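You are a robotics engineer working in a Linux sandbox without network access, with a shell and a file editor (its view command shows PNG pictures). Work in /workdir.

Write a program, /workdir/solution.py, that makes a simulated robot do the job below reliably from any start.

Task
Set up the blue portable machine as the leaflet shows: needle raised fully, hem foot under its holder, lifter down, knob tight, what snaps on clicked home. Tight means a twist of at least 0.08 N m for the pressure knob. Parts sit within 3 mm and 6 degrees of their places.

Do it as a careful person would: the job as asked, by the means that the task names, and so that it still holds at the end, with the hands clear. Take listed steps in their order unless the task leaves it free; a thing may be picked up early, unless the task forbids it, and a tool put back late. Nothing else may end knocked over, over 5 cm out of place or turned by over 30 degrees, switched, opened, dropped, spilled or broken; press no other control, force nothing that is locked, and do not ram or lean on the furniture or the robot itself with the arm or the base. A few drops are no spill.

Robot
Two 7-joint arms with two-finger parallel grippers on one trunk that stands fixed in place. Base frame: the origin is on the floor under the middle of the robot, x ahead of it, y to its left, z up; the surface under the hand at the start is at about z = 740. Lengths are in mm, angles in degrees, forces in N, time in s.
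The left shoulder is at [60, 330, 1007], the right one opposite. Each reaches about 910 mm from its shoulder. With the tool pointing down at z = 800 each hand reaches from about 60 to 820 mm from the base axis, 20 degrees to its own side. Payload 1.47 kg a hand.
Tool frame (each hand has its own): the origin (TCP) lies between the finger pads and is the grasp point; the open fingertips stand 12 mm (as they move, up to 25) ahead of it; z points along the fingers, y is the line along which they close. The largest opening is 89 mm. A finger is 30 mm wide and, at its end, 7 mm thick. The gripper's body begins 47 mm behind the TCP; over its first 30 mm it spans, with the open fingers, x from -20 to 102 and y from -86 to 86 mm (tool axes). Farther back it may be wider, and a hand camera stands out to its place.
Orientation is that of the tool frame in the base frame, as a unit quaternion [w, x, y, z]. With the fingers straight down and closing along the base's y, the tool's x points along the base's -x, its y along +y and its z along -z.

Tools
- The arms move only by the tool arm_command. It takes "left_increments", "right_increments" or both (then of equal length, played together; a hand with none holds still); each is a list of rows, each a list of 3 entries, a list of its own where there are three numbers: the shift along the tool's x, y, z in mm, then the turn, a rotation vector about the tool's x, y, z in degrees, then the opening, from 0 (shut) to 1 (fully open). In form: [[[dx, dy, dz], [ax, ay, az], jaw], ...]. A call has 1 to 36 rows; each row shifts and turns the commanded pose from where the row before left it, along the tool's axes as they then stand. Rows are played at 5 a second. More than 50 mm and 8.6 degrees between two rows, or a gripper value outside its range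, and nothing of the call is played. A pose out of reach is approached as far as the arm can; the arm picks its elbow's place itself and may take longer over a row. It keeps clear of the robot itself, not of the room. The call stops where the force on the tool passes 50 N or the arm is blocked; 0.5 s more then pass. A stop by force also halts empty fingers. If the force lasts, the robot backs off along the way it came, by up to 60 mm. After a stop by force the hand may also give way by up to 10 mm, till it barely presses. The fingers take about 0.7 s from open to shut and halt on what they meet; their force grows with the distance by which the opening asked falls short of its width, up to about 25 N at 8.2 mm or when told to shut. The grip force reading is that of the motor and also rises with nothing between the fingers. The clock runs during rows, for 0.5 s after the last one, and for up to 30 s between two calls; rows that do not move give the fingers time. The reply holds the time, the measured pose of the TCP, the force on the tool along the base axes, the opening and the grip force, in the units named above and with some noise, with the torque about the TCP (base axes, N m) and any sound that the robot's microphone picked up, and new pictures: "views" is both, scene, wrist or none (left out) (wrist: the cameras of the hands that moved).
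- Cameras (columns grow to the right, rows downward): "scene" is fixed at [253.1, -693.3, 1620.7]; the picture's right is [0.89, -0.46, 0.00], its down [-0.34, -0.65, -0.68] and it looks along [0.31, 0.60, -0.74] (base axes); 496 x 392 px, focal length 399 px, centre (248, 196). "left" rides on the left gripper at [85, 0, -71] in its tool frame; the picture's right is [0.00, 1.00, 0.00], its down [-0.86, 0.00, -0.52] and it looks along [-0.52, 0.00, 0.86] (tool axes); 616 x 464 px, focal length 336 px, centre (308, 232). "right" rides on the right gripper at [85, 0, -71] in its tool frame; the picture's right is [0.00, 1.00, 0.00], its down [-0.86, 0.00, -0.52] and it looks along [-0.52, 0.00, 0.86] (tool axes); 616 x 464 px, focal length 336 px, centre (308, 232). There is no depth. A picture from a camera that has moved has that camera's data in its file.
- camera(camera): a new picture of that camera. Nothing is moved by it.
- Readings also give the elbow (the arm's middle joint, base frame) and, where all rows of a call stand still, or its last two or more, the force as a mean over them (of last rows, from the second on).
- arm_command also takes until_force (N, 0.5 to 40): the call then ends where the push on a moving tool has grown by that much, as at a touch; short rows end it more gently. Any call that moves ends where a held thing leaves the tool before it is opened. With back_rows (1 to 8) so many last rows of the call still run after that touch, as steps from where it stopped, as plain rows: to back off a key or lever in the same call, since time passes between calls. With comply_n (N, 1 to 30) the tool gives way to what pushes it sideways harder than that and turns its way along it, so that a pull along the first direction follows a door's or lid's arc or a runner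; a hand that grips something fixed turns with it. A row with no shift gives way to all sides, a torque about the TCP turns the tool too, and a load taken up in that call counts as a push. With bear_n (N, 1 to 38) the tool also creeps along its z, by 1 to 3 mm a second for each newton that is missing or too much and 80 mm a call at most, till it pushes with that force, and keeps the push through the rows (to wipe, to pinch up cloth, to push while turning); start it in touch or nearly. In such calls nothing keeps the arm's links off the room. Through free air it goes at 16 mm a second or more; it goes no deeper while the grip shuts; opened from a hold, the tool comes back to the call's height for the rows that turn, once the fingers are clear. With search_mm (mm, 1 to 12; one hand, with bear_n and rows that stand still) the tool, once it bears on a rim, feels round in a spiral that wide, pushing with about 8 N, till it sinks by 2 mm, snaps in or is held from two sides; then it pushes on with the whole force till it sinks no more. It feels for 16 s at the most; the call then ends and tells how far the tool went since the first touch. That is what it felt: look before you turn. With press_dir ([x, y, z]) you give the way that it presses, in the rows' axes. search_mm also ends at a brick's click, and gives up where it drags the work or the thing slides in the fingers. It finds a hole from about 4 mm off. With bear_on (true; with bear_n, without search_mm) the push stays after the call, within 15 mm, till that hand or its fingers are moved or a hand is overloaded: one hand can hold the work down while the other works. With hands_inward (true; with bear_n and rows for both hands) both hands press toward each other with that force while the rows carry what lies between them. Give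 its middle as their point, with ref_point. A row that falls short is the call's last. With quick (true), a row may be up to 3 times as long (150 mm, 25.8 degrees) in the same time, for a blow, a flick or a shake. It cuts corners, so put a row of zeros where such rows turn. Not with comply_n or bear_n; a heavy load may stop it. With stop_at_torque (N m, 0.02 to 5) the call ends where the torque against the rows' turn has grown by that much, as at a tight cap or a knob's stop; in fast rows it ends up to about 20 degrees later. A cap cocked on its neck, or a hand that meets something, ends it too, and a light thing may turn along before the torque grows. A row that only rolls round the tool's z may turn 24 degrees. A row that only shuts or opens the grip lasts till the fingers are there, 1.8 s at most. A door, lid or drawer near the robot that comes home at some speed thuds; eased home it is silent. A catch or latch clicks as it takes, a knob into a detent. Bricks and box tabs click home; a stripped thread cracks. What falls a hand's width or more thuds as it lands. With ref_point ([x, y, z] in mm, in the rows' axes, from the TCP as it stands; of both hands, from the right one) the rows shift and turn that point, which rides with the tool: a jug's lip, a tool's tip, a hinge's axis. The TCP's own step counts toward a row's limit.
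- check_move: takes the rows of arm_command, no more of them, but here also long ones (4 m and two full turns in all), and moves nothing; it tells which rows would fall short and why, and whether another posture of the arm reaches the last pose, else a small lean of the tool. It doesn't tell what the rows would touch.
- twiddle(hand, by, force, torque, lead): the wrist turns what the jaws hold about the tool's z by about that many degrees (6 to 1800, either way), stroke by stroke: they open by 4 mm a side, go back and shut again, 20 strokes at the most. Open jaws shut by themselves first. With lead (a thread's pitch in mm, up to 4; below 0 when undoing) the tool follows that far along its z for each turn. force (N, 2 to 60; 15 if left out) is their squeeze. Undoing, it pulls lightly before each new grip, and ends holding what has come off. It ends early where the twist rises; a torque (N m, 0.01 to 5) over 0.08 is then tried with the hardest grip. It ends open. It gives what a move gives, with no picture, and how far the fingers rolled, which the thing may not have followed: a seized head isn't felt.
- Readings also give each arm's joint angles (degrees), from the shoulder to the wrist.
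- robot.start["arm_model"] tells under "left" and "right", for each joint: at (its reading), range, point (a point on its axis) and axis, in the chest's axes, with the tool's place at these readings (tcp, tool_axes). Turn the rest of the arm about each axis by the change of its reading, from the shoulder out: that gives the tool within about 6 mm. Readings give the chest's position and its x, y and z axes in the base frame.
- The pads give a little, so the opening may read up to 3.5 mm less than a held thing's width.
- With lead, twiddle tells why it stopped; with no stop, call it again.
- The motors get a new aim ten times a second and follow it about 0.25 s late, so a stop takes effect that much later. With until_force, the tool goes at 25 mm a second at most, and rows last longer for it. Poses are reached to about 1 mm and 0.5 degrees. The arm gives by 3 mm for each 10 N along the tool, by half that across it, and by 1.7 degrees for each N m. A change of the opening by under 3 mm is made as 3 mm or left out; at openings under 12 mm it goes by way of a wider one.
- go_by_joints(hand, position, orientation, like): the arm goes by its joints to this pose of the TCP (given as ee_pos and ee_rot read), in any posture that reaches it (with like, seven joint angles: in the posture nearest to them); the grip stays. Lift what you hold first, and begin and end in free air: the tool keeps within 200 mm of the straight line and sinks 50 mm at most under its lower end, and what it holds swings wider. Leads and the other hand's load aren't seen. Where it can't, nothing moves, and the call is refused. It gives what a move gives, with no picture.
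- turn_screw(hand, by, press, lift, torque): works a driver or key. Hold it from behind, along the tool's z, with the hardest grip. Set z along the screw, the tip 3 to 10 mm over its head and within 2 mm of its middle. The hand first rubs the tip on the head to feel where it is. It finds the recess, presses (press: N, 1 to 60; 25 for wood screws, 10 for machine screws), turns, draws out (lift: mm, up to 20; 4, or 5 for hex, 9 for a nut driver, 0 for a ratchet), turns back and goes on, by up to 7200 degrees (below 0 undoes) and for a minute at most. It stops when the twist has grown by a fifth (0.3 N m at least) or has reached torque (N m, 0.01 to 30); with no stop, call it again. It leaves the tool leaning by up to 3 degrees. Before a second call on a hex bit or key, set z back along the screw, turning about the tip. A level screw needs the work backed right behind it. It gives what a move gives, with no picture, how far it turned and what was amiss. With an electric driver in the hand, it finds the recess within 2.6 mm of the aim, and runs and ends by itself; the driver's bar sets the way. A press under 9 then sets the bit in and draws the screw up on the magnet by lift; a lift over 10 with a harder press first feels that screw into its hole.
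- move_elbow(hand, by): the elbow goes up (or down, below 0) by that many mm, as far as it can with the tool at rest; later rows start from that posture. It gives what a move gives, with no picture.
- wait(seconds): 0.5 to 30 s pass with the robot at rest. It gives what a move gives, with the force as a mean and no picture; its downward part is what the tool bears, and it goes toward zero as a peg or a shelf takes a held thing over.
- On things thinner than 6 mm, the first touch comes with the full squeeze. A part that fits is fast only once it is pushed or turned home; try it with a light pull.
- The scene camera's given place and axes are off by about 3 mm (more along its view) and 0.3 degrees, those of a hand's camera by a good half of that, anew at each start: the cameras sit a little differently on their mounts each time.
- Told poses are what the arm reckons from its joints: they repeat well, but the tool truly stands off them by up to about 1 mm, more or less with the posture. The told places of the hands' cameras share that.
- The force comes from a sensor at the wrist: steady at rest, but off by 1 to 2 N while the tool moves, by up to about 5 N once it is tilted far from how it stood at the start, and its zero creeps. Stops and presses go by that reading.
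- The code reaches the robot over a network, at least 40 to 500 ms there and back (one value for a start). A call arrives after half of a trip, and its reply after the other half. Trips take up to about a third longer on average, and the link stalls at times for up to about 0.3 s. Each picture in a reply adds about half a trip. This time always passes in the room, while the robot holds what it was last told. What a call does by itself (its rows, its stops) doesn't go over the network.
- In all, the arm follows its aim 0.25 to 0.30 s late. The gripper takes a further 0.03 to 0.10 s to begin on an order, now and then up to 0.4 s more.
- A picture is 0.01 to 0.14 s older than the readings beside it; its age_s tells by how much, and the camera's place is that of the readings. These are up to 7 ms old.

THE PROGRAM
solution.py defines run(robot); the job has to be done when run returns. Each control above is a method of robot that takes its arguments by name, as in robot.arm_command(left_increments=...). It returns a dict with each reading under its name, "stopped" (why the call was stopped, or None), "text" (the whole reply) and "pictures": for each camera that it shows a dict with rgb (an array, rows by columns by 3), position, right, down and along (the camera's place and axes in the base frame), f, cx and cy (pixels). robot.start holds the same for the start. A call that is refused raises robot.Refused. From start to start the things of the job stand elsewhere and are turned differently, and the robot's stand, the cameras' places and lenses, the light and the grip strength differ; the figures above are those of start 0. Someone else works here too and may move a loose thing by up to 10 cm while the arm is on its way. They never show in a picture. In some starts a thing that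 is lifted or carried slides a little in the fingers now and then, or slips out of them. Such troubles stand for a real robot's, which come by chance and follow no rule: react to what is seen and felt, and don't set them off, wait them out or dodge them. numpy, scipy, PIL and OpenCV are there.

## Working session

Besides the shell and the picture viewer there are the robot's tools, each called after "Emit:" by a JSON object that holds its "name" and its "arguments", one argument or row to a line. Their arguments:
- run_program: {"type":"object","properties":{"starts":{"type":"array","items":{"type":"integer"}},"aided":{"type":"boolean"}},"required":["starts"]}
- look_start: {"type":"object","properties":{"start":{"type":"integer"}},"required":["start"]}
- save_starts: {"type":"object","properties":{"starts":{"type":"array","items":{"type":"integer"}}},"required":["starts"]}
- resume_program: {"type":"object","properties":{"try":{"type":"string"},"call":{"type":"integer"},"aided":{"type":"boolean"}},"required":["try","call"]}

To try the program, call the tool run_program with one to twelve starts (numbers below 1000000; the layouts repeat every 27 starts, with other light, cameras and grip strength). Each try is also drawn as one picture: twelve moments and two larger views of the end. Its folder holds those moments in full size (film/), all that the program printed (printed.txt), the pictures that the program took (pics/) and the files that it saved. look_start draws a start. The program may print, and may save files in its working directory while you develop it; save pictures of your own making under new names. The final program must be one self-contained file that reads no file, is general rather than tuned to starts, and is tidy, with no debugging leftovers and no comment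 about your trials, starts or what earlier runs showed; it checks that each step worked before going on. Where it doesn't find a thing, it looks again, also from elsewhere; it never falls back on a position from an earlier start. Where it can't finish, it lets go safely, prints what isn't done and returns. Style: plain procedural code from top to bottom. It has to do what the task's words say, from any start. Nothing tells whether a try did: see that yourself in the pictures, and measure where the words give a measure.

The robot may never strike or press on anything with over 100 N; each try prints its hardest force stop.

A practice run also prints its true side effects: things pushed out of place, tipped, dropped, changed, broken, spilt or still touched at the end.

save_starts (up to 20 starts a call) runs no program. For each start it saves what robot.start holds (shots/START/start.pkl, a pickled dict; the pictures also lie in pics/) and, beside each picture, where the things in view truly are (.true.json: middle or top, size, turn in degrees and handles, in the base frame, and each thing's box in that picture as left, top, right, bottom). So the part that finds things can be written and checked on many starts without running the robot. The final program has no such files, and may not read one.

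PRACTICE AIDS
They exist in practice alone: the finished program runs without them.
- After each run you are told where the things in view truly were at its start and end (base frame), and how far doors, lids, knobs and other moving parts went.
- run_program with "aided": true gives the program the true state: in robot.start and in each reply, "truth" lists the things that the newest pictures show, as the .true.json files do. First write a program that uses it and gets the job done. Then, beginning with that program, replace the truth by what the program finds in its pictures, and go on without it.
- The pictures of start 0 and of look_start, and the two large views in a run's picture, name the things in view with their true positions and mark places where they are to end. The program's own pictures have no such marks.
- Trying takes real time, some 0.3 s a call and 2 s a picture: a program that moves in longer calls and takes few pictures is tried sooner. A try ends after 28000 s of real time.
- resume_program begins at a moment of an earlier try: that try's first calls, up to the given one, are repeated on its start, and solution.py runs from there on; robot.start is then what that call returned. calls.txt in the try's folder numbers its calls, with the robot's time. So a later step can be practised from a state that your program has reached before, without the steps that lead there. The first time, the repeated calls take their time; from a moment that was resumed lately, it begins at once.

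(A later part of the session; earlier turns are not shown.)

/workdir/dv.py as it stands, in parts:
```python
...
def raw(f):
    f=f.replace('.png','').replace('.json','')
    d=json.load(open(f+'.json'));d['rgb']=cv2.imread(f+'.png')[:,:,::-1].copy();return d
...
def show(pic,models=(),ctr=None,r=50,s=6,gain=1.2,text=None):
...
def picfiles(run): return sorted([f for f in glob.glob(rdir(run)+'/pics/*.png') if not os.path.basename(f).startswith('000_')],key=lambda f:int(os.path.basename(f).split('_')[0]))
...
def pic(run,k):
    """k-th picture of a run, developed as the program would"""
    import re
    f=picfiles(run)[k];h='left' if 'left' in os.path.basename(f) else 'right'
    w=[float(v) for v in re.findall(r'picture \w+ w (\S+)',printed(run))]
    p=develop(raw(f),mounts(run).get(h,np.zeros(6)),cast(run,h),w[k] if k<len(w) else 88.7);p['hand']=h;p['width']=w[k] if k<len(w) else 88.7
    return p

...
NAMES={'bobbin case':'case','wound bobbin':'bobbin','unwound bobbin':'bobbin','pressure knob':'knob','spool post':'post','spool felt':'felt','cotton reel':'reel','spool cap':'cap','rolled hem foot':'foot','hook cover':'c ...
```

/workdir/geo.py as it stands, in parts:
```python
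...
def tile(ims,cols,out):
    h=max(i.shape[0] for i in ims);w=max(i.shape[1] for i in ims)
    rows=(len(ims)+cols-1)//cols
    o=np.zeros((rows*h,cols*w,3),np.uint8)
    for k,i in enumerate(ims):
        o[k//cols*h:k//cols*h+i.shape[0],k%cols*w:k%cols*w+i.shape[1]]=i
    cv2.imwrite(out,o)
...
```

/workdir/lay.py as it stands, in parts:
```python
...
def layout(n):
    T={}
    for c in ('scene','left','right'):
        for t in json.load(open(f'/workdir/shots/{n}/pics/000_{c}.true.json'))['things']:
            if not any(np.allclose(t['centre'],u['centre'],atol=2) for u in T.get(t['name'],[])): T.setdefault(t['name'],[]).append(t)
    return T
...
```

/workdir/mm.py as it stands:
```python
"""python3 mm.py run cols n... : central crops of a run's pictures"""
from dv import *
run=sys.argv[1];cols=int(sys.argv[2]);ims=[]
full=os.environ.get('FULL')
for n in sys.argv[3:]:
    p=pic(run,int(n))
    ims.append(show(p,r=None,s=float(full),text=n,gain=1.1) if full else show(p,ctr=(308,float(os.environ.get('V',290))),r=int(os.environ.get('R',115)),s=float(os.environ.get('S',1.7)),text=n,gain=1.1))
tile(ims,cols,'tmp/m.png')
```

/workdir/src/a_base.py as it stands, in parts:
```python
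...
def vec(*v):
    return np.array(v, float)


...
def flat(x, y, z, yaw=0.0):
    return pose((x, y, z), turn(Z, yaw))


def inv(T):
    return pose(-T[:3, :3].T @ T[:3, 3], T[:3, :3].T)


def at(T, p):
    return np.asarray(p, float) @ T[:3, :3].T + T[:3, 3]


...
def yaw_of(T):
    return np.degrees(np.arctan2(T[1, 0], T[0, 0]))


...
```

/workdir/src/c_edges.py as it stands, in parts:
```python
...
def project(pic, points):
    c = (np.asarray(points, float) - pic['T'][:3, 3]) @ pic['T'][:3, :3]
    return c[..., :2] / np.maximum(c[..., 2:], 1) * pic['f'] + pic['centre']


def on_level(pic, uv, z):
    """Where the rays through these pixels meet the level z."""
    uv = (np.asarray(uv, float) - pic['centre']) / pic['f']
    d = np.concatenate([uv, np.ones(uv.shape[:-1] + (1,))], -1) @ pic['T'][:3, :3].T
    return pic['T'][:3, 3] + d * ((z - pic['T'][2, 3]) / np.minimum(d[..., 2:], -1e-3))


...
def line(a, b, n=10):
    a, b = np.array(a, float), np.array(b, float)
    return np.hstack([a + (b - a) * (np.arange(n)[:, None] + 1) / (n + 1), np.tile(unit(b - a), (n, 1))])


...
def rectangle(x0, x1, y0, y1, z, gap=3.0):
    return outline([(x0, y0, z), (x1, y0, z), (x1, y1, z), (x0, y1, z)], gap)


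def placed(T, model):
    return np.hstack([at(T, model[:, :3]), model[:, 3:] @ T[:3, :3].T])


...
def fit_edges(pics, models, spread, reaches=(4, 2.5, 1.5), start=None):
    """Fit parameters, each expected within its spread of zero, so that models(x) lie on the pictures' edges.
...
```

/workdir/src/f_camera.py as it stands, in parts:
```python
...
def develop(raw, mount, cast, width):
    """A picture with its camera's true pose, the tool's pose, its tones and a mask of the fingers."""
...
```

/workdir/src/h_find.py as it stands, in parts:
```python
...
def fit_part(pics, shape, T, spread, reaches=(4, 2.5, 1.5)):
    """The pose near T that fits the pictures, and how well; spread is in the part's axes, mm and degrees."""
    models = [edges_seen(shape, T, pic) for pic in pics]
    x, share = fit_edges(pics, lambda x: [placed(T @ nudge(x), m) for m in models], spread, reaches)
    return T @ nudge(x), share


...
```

```bash
cd /workdir; ls tmp | head -80; for r in 003 004 005 006 007 008 009 010 011 012; do echo $r $(ls runs/${r}_*/pics/*.png | wc -l); done; cat runs/012_start0/printed.txt | grep -v '^$' | tail -30
```

```text
c1.py
c10.py
c11.py
c12.py
c13.py
c14.py
c2.py
c3.py
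c4.py
c5.py
c6.py
c7.py
c8.py
c9.py
l.txt
m.png
m1.png
m2.png
m3.png
o1
o2
reach1.py
003 13
004 38
005 32
006 3
007 3
008 4
009 47
010 3
011 20
012 10
   truth balance wheel 82.6 [698.0, -239.0, 926.0]
   truth foot lifter 0.3 [660.0, -26.0, 890.0]
  #60 t790 r [ 684.7 -249.   926. ] F [-0.7 -1.1 -3.5] T [0.1  0.26 0.38 0.1 ] w 55.5 
  #61 t791 r [ 684.7 -249.   926. ] F [-1.  -1.2 -3. ] T [0.01 0.23 0.2  0.01] w 55.5 
  #62 P7 picture right w 55.5
   truth balance wheel 92.7 [698.0, -239.0, 926.0]
   truth foot lifter 0.3 [660.0, -26.0, 890.0]
  #63 t794 r [ 685.  -249.2  923.7] F [-3.3 -0.3 -2.5] T [0.09 0.23 0.21 0.13] w 55.5 
  #64 t795 r [ 685.  -249.2  923.7] F [-3.4 -0.1 -2.6] T [0.09 0.22 0.1  0.11] w 55.5 
  #65 P8 picture right w 55.5
   truth balance wheel 102.8 [698.0, -239.0, 926.0]
   truth foot lifter 0.3 [660.0, -26.0, 890.0]
  #66 t797 r [ 685.  -249.2  923.7] F [-0.6 -1.2  0.7] T [-0.04  0.12  0.18 -0.01] w 88.7 
  #67 t798 r [ 627.1 -248.3  915.7] F [-0.9 -1.2  0.7] T [-0.03  0.12  0.18  0.  ] w 88.7 
  #68 t799 r [ 627.1 -248.3  915.6] F [-0.6 -1.   0.6] T [-0.03  0.11  0.16 -0.  ] w 88.7 
  #69 P9 picture right w 88.7
   truth balance wheel 102.8 [698.0, -239.0, 926.0]
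   truth foot lifter 0.3 [660.0, -26.0, 890.0]
  #70 t801 r [ 586.4 -249.4  905.9] F [-0.6 -0.9  0.6] T [-0.03  0.11  0.16 -0.  ] w 88.7 
  #71 t804 r [ 521.6 -293.  1191.2] F [-0.4 -1.   0.5] T [ 0.06  0.06  0.16 -0.01] w 88.7 
  #72 t806 r [ 439.9 -313.6 1129.8] F [ 0.1 -1.3  0.2] T [0.17 0.02 0.1  0.  ] w 88.7 
  #73 t810 l [ 594.    51.2 1031.1] F [ 1.5 -1.6 -0.6] T [-0.06 -0.13  0.23 -0.02] w 88.7 
  #74 t812 l [614.5  35.4 822.5] F [ 1.3 -1.5 -0.2] T [-0.07 -0.09  0.21 -0.03] w 88.7 the left wrist leant on something, up to 33 N | stops so far: 1 | stopped (left hand): the arm was blocked (hand on something outside); the commanded pose is now the measured one
stopped (left hand): the arm was blocked (hand on something outside); the commanded pose is now the measured one
  #75 t815 l [606.   47.6 986.5] F [ 1.4 -1.8 -0.5] T [-0.07 -0.13  0.26 -0.03] w 88.7 the left wrist leant on something, up to 5 N | stops so far: 1
  #76 t819 l [376.2 172.3 860.9] F [ 0.6 -1.4 -0.1] T [ 0.2   0.09 -0.06  0.01] w 88.7 stops so far: 1
  #77 t823 l [ 616.6   99.2 1030.6] F [ 1.3 -1.3 -0.2] T [-0.08 -0.06 -0.05 -0.01] w 88.7 stops so far: 1
  #78 t825 l [642.9  94.7 836.2] F [ 1.4 -1.5 -0.4] T [-0.1  -0.08 -0.04 -0.01] w 88.7 the left wrist leant on something, up to 39 N | hardest press of base, trunk or arm so far: 37 N | stops so far: 2 | stopped (left hand): the arm was blocked (hand on something outside); the commanded pose is now the measured one
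stopped (left hand): the arm was blocked (hand on something outside); the commanded pose is now the measured one
out of the left arm's reach
```

```bash
cd /workdir; ls shots | head -30; cat shots/0/pics/*scene*.true.json | head -c 5000
```

```text
0
1
10
11
12
13
14
15
16
17
18
19
2
3
4
5
6
7
8
9
{"time_s": 0.0, "things": [{"name": "bobbin case", "centre": [637.0, 330.0, 750.0], "size": [33.0, 33.0, 13.0], "yaw": -69.0, "tilt": 0, "foot_top_z": [744.0, 757.0], "box": [206, 131, 215, 139]}, {"name": "wound bobbin", "centre": [652.0, 260.0, 750.0], "size": [21.0, 20.0, 12.0], "yaw": -69.0, "tilt": 0, "foot_top_z": [744.0, 755.0], "box": [220, 142, 226, 149]}, {"name": "bed extension", "centre": [412.0, -81.0, 765.0], "size": [57.0, 130.0, 50.0], "yaw": 164.0, "tilt": 0, "foot_top_z": [740.0, 790.0], "box": [180, 219, 208, 271]}, {"name": "rolled hem foot", "centre": [566.0, 304.0, 758.0], "size": [15.0, 37.0, 5.0], "yaw": -69.0, "tilt": 0, "foot_top_z": [756.0, 761.0]}, {"name": "spool felt", "centre": [559.0, -401.0, 754.0], "size": [30.0, 29.0, 5.0], "yaw": -67.0, "tilt": 0, "foot_top_z": [752.0, 757.0], "box": [301, 318, 314, 332]}, {"name": "cotton reel", "centre": [675.0, -353.0, 765.0], "size": [30.0, 29.0, 42.0], "yaw": -67.0, "tilt": 0, "foot_top_z": [744.0, 786.0], "box": [330, 276, 345, 295]}, {"name": "spool felt", "centre": [584.0, -461.0, 754.0], "size": [30.0, 29.0, 5.0], "yaw": -67.0, "tilt": 0, "foot_top_z": [752.0, 757.0], "box": [325, 336, 339, 350]}, {"name": "cotton reel", "centre": [700.0, -413.0, 765.0], "size": [30.0, 29.0, 42.0], "yaw": -67.0, "tilt": 0, "foot_top_z": [744.0, 786.0], "box": [353, 291, 370, 312]}, {"name": "hook cover", "centre": [853.0, 69.0, 746.0], "size": [73.0, 48.0, 12.0], "yaw": -155.0, "tilt": 0, "foot_top_z": [740.0, 752.0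]}, {"name": "unwound bobbin", "centre": [596.0, 239.0, 750.0], "size": [21.0, 20.0, 12.0], "yaw": -69.0, "tilt": 0, "foot_top_z": [744.0, 755.0], "box": [207, 151, 213, 158]}, {"name": "pressure knob", "centre": [707.0, 263.0, 752.0], "size": [26.0, 26.0, 16.0], "yaw": -69.0, "tilt": 0, "foot_top_z": [744.0, 760.0], "box": [234, 136, 241, 144]}, {"name": "spool post", "centre": [730.0, -330.0, 784.0], "size": [16.0, 16.0, 75.0], "yaw": -67.0, "tilt": 0, "foot_top_z": [747.0, 822.0], "box": [346, 256, 356, 274]}, {"name": "spool cap", "centre": [616.0, -377.0, 751.0], "size": [32.0, 30.0, 14.0], "yaw": -67.0, "tilt": 0, "foot_top_z": [744.0, 758.0], "box": [315, 301, 329, 314]}, {"name": "spool post", "centre": [749.0, -376.0, 784.0], "size": [16.0, 16.0, 75.0], "yaw": -67.0, "tilt": 0, "foot_top_z": [747.0, 822.0], "box": [364, 267, 375, 286]}, {"name": "spool cap", "centre": [641.0, -437.0, 751.0], "size": [32.0, 30.0, 14.0], "yaw": -67.0, "tilt": 0, "foot_top_z": [744.0, 758.0], "box": [339, 318, 353, 332]}, {"name": "balance wheel", "centre": [698.0, -239.0, 926.0], "handles": [[698.0, -239.0, 926.0]], "moves": "turns", "axis": [0.0, -1.0, 0.0], "pivot": [698.0, -239.0, 926.0], "now": -0.0, "shut_open": [0.0, 200.0], "box": [316, 195, 341, 218]}]}
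```

```bash
cd /workdir; FULL=0.8 python3 mm.py 4 4 $(seq 0 1 15) ; cp tmp/m.png tmp/m1.png;  FULL=0.8 python3 mm.py 4 4 $(seq 16 1 34)
```

```text
(no output)
```

View /workdir/tmp/m1.png

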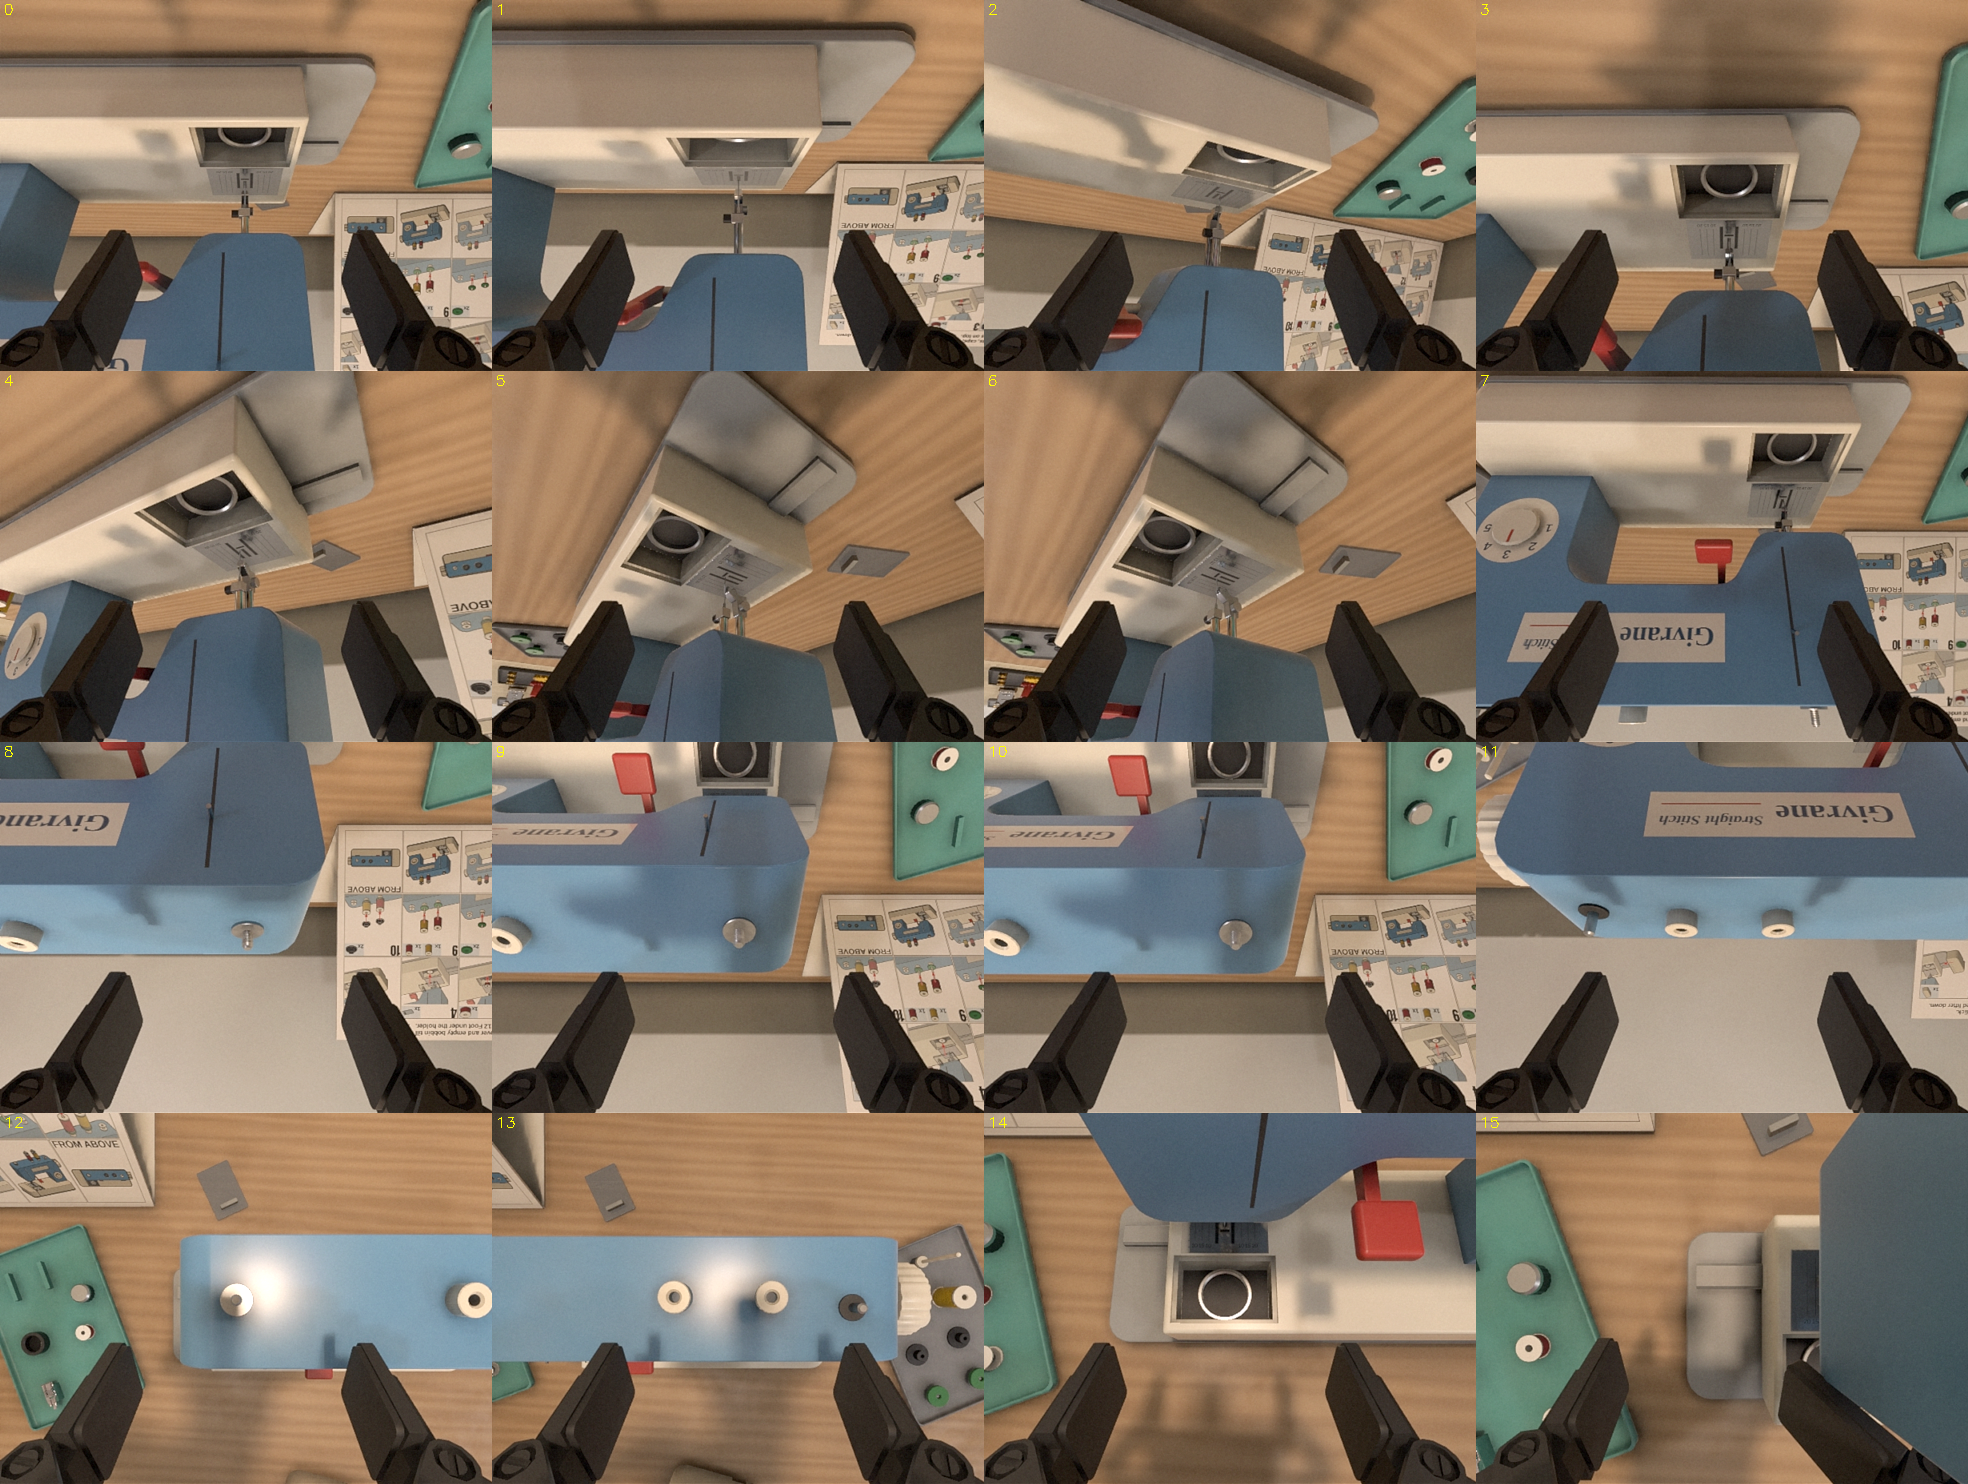

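View /workdir/tmp/m.png

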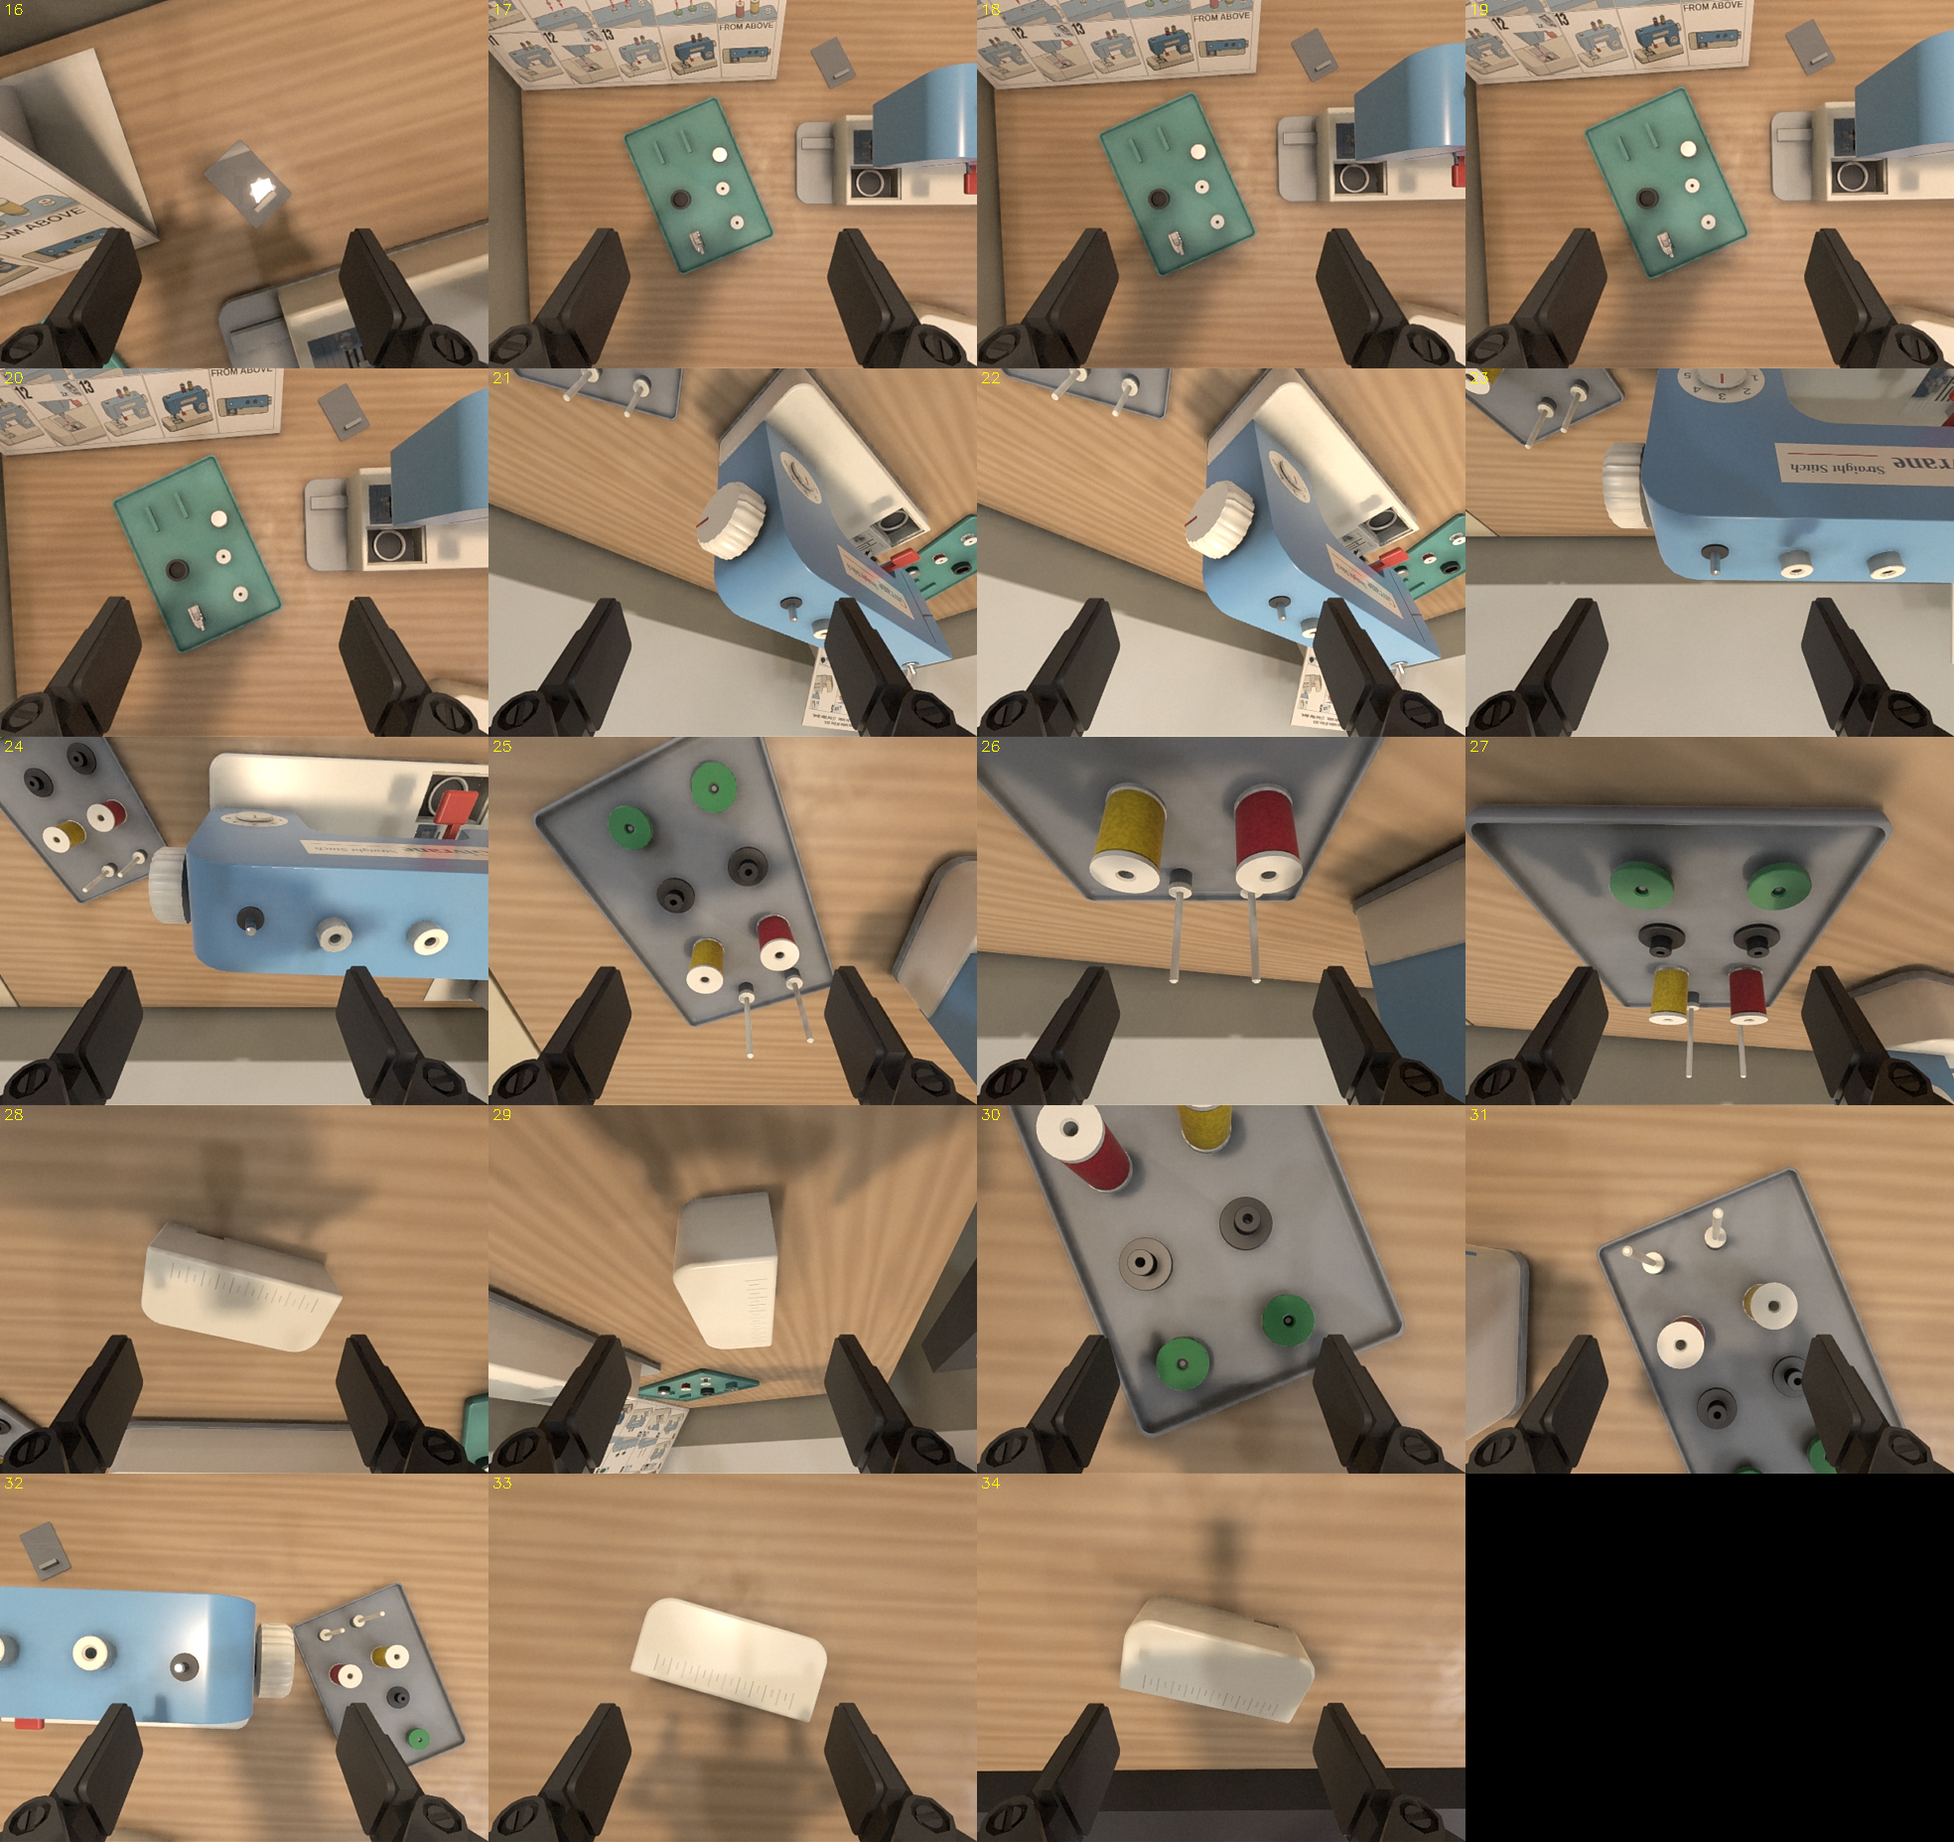

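```bash
cd /workdir; cat lay.py; python3 lay.py 2>/dev/null | head -60
```

```text
import json,pickle,numpy as np
def layout(n):
    T={}
    for c in ('scene','left','right'):
        for t in json.load(open(f'/workdir/shots/{n}/pics/000_{c}.true.json'))['things']:
            if not any(np.allclose(t['centre'],u['centre'],atol=2) for u in T.get(t['name'],[])): T.setdefault(t['name'],[]).append(t)
    return T
if __name__=='__main__':
  for n in range(20):
    T=layout(n)
    if 'balance wheel' in T: o=np.array(T['balance wheel'][0]['centre'])-[55,-275,186]
    elif 'foot lifter' in T: o=np.array(T['foot lifter'][0]['centre'])-[18,-62,150]
    else: print(n,list(T));continue
    f=lambda k:' '.join('(%d,%d,%d|%d,%d)'%(*(np.array(t['centre'])-o),t['yaw'],t['tilt']) for t in T.get(k,[])[:1])
    print(n,o[:2],'cov',f('hook cover'),'ext',f('bed extension'),'foot',f('rolled hem foot'),'knob',f('pressure knob'),'post',f('spool post'),'felt',f('spool felt'))
0 [643.  36.] cov (210,33,6|-155,0) ext (-231,-117,25|164,0) foot (-77,268,18|-69,0) knob (64,227,12|-69,0) post (87,-366,44|-67,0) felt (-84,-437,14|-67,0)
1 [593.  85.] cov (30,355,13|-96,10) ext (-188,-54,25|-92,0) foot (-93,325,18|-111,0) knob (-16,200,12|-111,0) post (162,-409,44|-107,0) felt (-15,-356,14|-107,0)
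2 [593. -15.] cov (-172,301,12|68,9) ext (-197,-138,25|109,0) foot (-118,240,18|-56,0) knob (29,233,12|-56,0) post (121,-335,44|-94,0) felt (-64,-322,14|-94,0)
3 [643. 135.] cov (202,-60,6|-141,0) ext (-121,-75,25|-179,0) foot (-115,291,18|-100,0) knob (-15,184,12|-100,0) post (-2,-327,44|-73,0) felt (-179,-380,14|-73,0)
4 [593.  35.] cov (-276,136,6|162,0) ext (-161,29,25|171,0) foot (-74,256,18|-90,0) knob (44,168,12|-90,0) post (100,-427,44|-99,0) felt (-83,-398,14|-99,0)
5 [593. -14.] cov (-114,371,6|36,0) ext (214,-247,25|73,0) foot (-74,255,18|-90,0) knob (44,167,12|-90,0) post (32,-366,44|-65,0) felt (-136,-443,14|-65,0)
6 [593.  35.] cov (-172,0,6|2,0) ext (-167,-160,25|164,0) foot (-104,281,18|-82,0) knob (25,210,12|-82,0) post (23,-367,44|-70,0) felt (-151,-432,14|-70,0)
7 [593.  35.] cov (-156,82,6|-99,0) ext (-203,-178,25|-151,0) foot (-131,301,18|-109,0) knob (-48,180,12|-109,0) post (136,-373,44|-70,0) felt (-38,-435,14|-70,0)
8 ['bobbin case', 'wound bobbin', 'bed extension', 'rolled hem foot', 'spool felt', 'cotton reel', 'hook cover', 'unwound bobbin', 'pressure knob', 'spool post', 'spool cap', 'brass bush']
9 ['bobbin case', 'wound bobbin', 'bed extension', 'rolled hem foot', 'spool felt', 'cotton reel', 'hook cover', 'unwound bobbin', 'pressure knob', 'spool post', 'spool cap', 'brass bush']
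10 [593.  35.] cov (234,47,6|-67,0) ext (-166,-132,25|-177,0) foot (-120,270,18|-83,0) knob (8,197,12|-83,0) post (171,-399,44|-105,0) felt (-7,-350,14|-105,0)
11 [593.  36.] cov (-182,329,6|-83,0) ext (-150,-181,25|-17,0) foot (-94,260,18|-78,0) knob (39,199,12|-78,0) post (107,-460,44|-119,0) felt (-55,-371,14|-119,0)
12 [593.  35.] cov (-170,165,6|-123,0) ext (-148,-64,25|114,0) foot (-69,252,18|-88,0) knob (52,168,12|-88,0) post (192,-408,44|-92,0) felt (7,-401,14|-92,0)
13 [643.  85.] cov (-99,188,16|84,24) ext (-171,-82,25|-73,0) foot (-52,280,18|-93,0) knob (61,186,12|-93,0) post (79,-331,44|-77,0) felt (-101,-373,14|-77,0)
14 ['bobbin case', 'wound bobbin', 'bed extension', 'rolled hem foot', 'spool felt', 'cotton reel', 'hook cover', 'unwound bobbin', 'pressure knob', 'spool post', 'spool cap', 'brass bush']
15 [593. 186.] cov (44,290,17|-161,2) ext (-150,3,25|142,0) foot (-155,261,18|-79,0) knob (-23,196,12|-79,0) post (67,-333,44|-82,0) felt (-116,-357,14|-82,0)
16 [643.  36.] cov (-153,-3,6|96,0) ext (-141,-180,25|127,0) foot (-108,271,18|-74,0) knob (29,218,12|-74,0) post (33,-372,44|-103,0) felt (-147,-330,14|-103,0)
17 [643.  86.] cov (21,192,16|48,8) ext (-154,-118,25|-126,0) foot (-158,297,18|-102,0) knob (-61,187,12|-102,0) post (118,-343,44|-93,0) felt (-67,-334,14|-93,0)
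18 [643. -14.] cov (-48,365,6|-165,0) ext (-135,-204,25|-119,0) foot (-58,245,18|-89,0) knob (61,158,12|-89,0) post (162,-333,44|-75,0) felt (-17,-380,14|-75,0)
19 [593.  85.] cov (18,223,17|150,2) ext (-135,-148,25|-80,0) foot (-165,305,18|-108,0) knob (-80,185,12|-108,0) post (141,-371,44|-69,0) felt (-32,-436,14|-69,0)
```

```bash
cd /workdir; cat > tmp/d1.py <<'E'
import sys; sys.path.insert(0,'/workdir')
from dv import *
from lay import layout
known=set(NAMES)|{'balance wheel','foot lifter'}
for n in range(20):
    T=layout(n)
    print(n,[(k,v[0]['centre'],v[0]['size']) for k,v in T.items() if k not in known and 'size' in v[0]],[k for k,v in T.items() if k not in known and 'size' not in v[0]],[T[k][0]['now'] for k in ('balance wheel','foot lifter') if k in T])
M=flat(643,36,740)
rail=placed(M,np.vstack([rectangle(54,73,43,94,15,2),line((-41,103,11),(105,103,11),30),line((-33,43,62),(97,43,62),30)]))
ims=[]
for k in (1,3,4,5,15,14):
    p=pic(4,k)
    ims.append(show(p,[rail],ctr=project(p,at(M,(63,75,15))),r=55,s=4.4,text=k))
for k,c in ((28,(262,150)),(34,(365,185))):
    ims.append(show(pic(4,k),ctr=c,r=55,s=4.4,text=k))
tile(ims,4,'tmp/m.png')
E
python3 tmp/d1.py
```

```text
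0 [] [] [-0.0]
1 [] [] [0.1]
2 [] [] [0.1]
3 [] [] [-0.0]
4 [] [] [0.1]
5 [] [] [-0.0]
6 [] [] [0.1]
7 [] [] [0.1]
8 [('brass bush', [555.0, -677.0, 749.0], [18.0, 17.0, 10.0])] [] []
9 [('brass bush', [555.0, -627.0, 749.0], [18.0, 17.0, 10.0])] [] []
10 [] [] [0.1]
11 [] [] [-0.0]
12 [] [] [0.1]
13 [] [] [-0.0]
14 [('brass bush', [555.0, -677.0, 749.0], [18.0, 17.0, 10.0])] [] []
15 [] [] [-0.0]
16 [] [] [-0.0]
17 [] [] [-0.0]
18 [] [] [0.1]
19 [] [] [-0.0]
```

View /workdir/tmp/m.png

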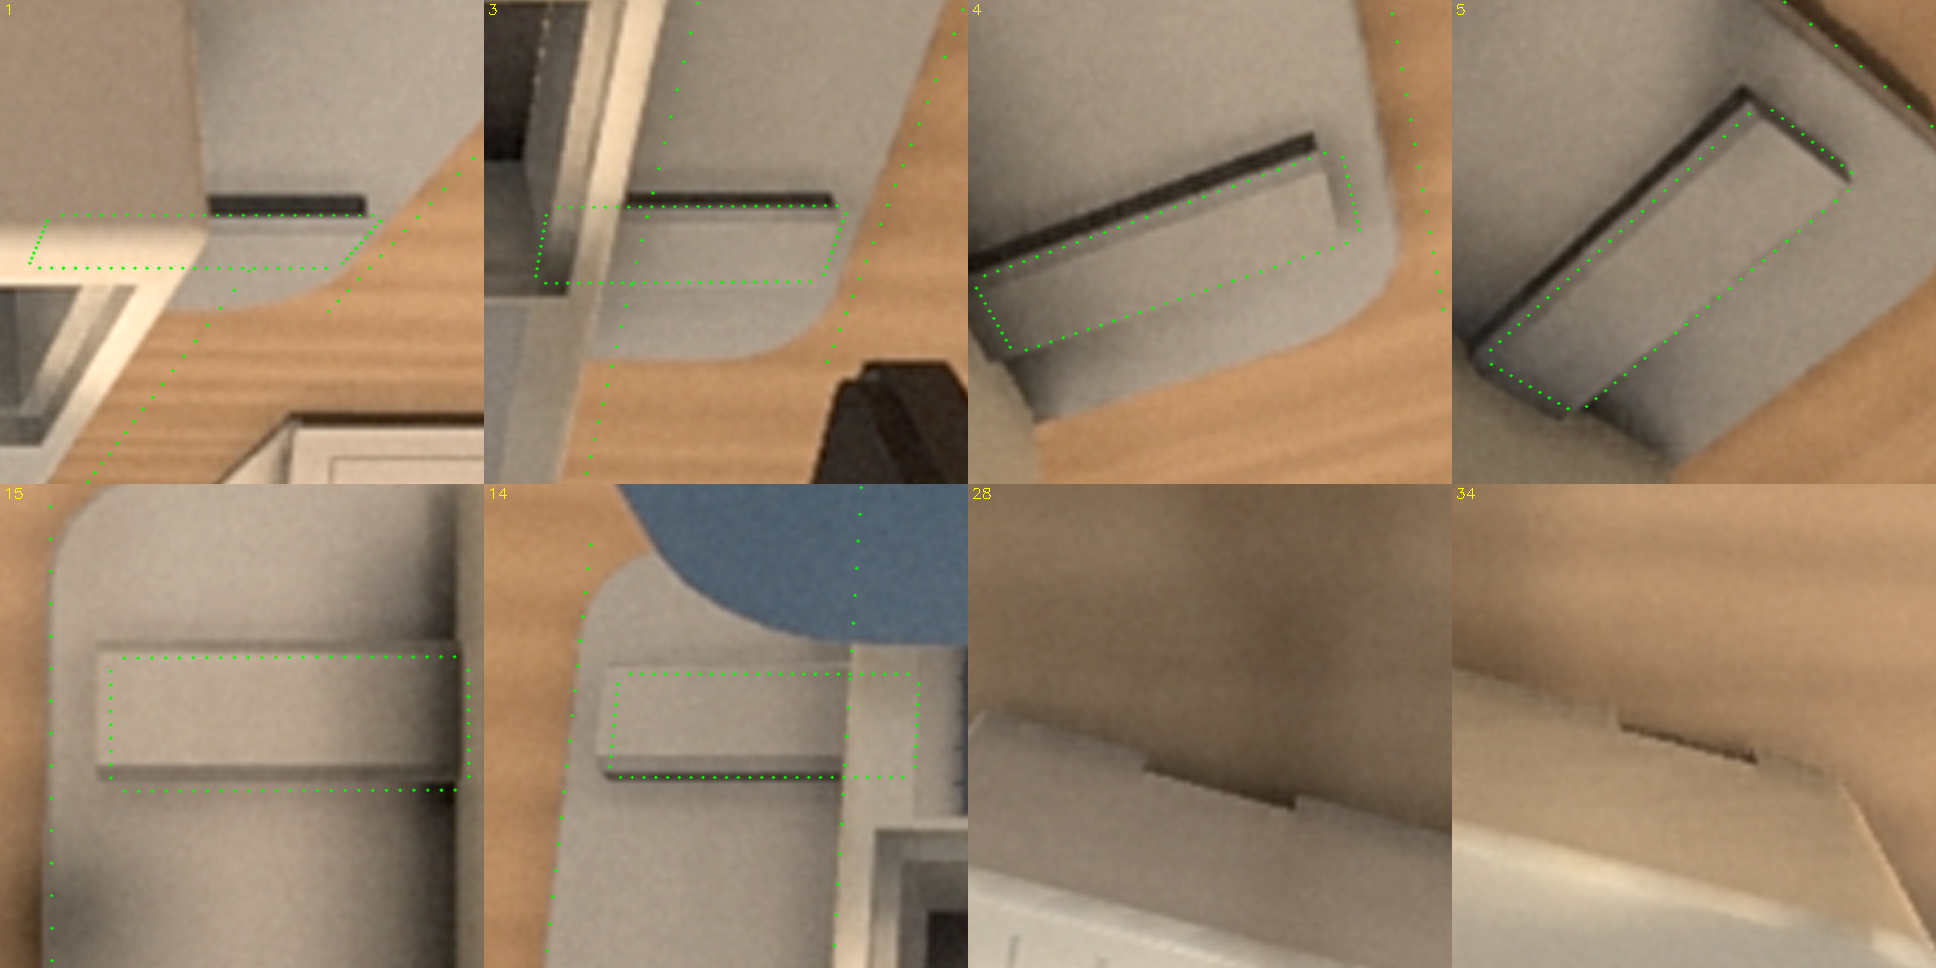

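```bash
cd /workdir; cat > tmp/d2.py <<'E'
import sys; sys.path.insert(0,'/workdir')
from dv import *
M=flat(643,36,740)
mt=vec(1.8, 0.04, -0.17, -0.025, 0.083, -0.035)
pics=[develop(raw(picfiles(4)[k]),mt,np.zeros(3),88.7) for k in (0,1,3,4,5,14,15)]
Ms=[]
for p in pics:
    e=np.vstack([RECESS_EDGES,PLATE_EDGES])
    x,sh=fit_edges([p],lambda x:[placed(M@flat(*x),e)],(2,2,0.7,0.3),(8,4,2.5,1.5))
    print(x,sh);Ms.append(M@flat(*x) if sh>0.3 else M)
def model(g,p,M):
    x0,x1,y1,zt,zs,zb,yb,xb0,xb1,c=g+vec(54,75,95,15,13.5,11,102,-41,105,1.5)
    cam=at(inv(M),p['T'][:3,3])
    parts=[line((x0,66,zs),(x0,y1-1,zs),12),line((x0,66,zb),(x0,y1-1,zb),12),line((x0+c,66,zt),(x0+c,y1-1,zt),12),line((x1-c,66,zt),(x1-c,y1-1,zt),12),
      line((x0+2,y1,zt),(x1-2,y1,zt),6),line((-25,yb,zb),(90,yb,zb),20),line((xb1,66,zb),(xb1,88,zb),8),line((xb0,50,zb),(xb0,88,zb),8)]
    if cam[1]>110: parts+=[line((x0+2,y1,zb),(x1-2,y1,zb),6)]
    return placed(M,np.vstack(parts))
g,sh=fit_edges(pics,lambda g:[model(g,p,M) for p,M in zip(pics,Ms)],[2]*10,(3,2,1.5,1.2))
print(g+vec(54,75,95,15,13.5,11,102,-41,105,1.5),sh)
tile([show(p,[model(g,p,M)],ctr=project(p,at(M,(63,75,15))),r=55,s=4.4) for p,M in zip(pics,Ms)],4,'tmp/m.png')
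# groove
for k,uvs in ((28,[(262-55+(1145-968)/4.4,150-55+(769-484)/4.4),(262-55+(1296-968)/4.4,150-55+(808-484)/4.4)]),(34,[(365-55+(1620-1452)/4.4,185-55+(727-484)/4.4),(365-55+(1757-1452)/4.4,185-55+(764-484)/4.4)])):
    h='left' if 'left' in picfiles(4)[k] else 'right'
    p=develop(raw(picfiles(4)[k]),mt if h=='left' else vec(2.25, -0.80, -2.97, 0.016, 0.1, 0.107),np.zeros(3),88.7)
    T,sh=fit_part([p],PARTS['extension'],flat(412,-81,740,164+90),(3,3,0.01,0.01,0.01,2),(8,4,2,1.5))
    print(h,T[:3,3],yaw_of(T),sh)
    for uv in uvs:
        a=at(inv(T),on_level(p,uv,740));c=at(inv(T),p['T'][:3,3]);y=28.5*np.sign(c[1]);print(c+(a-c)*(y-c[1])/(a[1]-c[1]))
E
python3 tmp/d2.py
```

```text
[-0.85 -0.1  -0.51  0.12] 1.0
[-0.59 -0.76 -0.23  0.12] 0.8823529411764706
[-0.6   0.39 -0.01 -0.07] 0.957983193277311
[-0.42 -0.73 -0.48 -0.07] 0.9369747899159664
[ 0.    0.52 -0.68  0.06] 0.9621848739495799
[ 2.06 -0.21 -0.02 -0.04] 0.5462184873949579
[ 0.84  0.33 -0.05 -0.31] 0.22580645161290322
[ 54.67  74.04  94.07  15.23  11.67  11.59 101.49 -40.93 103.67   0.22] 0.6224
right [410.8  -81.06 740.  ] -106.30296790519371 0.7211538461538461
[ 40.6 -28.5   8.7]
[ 20.16 -28.5    7.84]
right [413.7  -81.97 740.  ] -106.2429161690613 0.8461538461538461
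[19.92 28.5   8.11]
[40.25 28.5   8.34]
```

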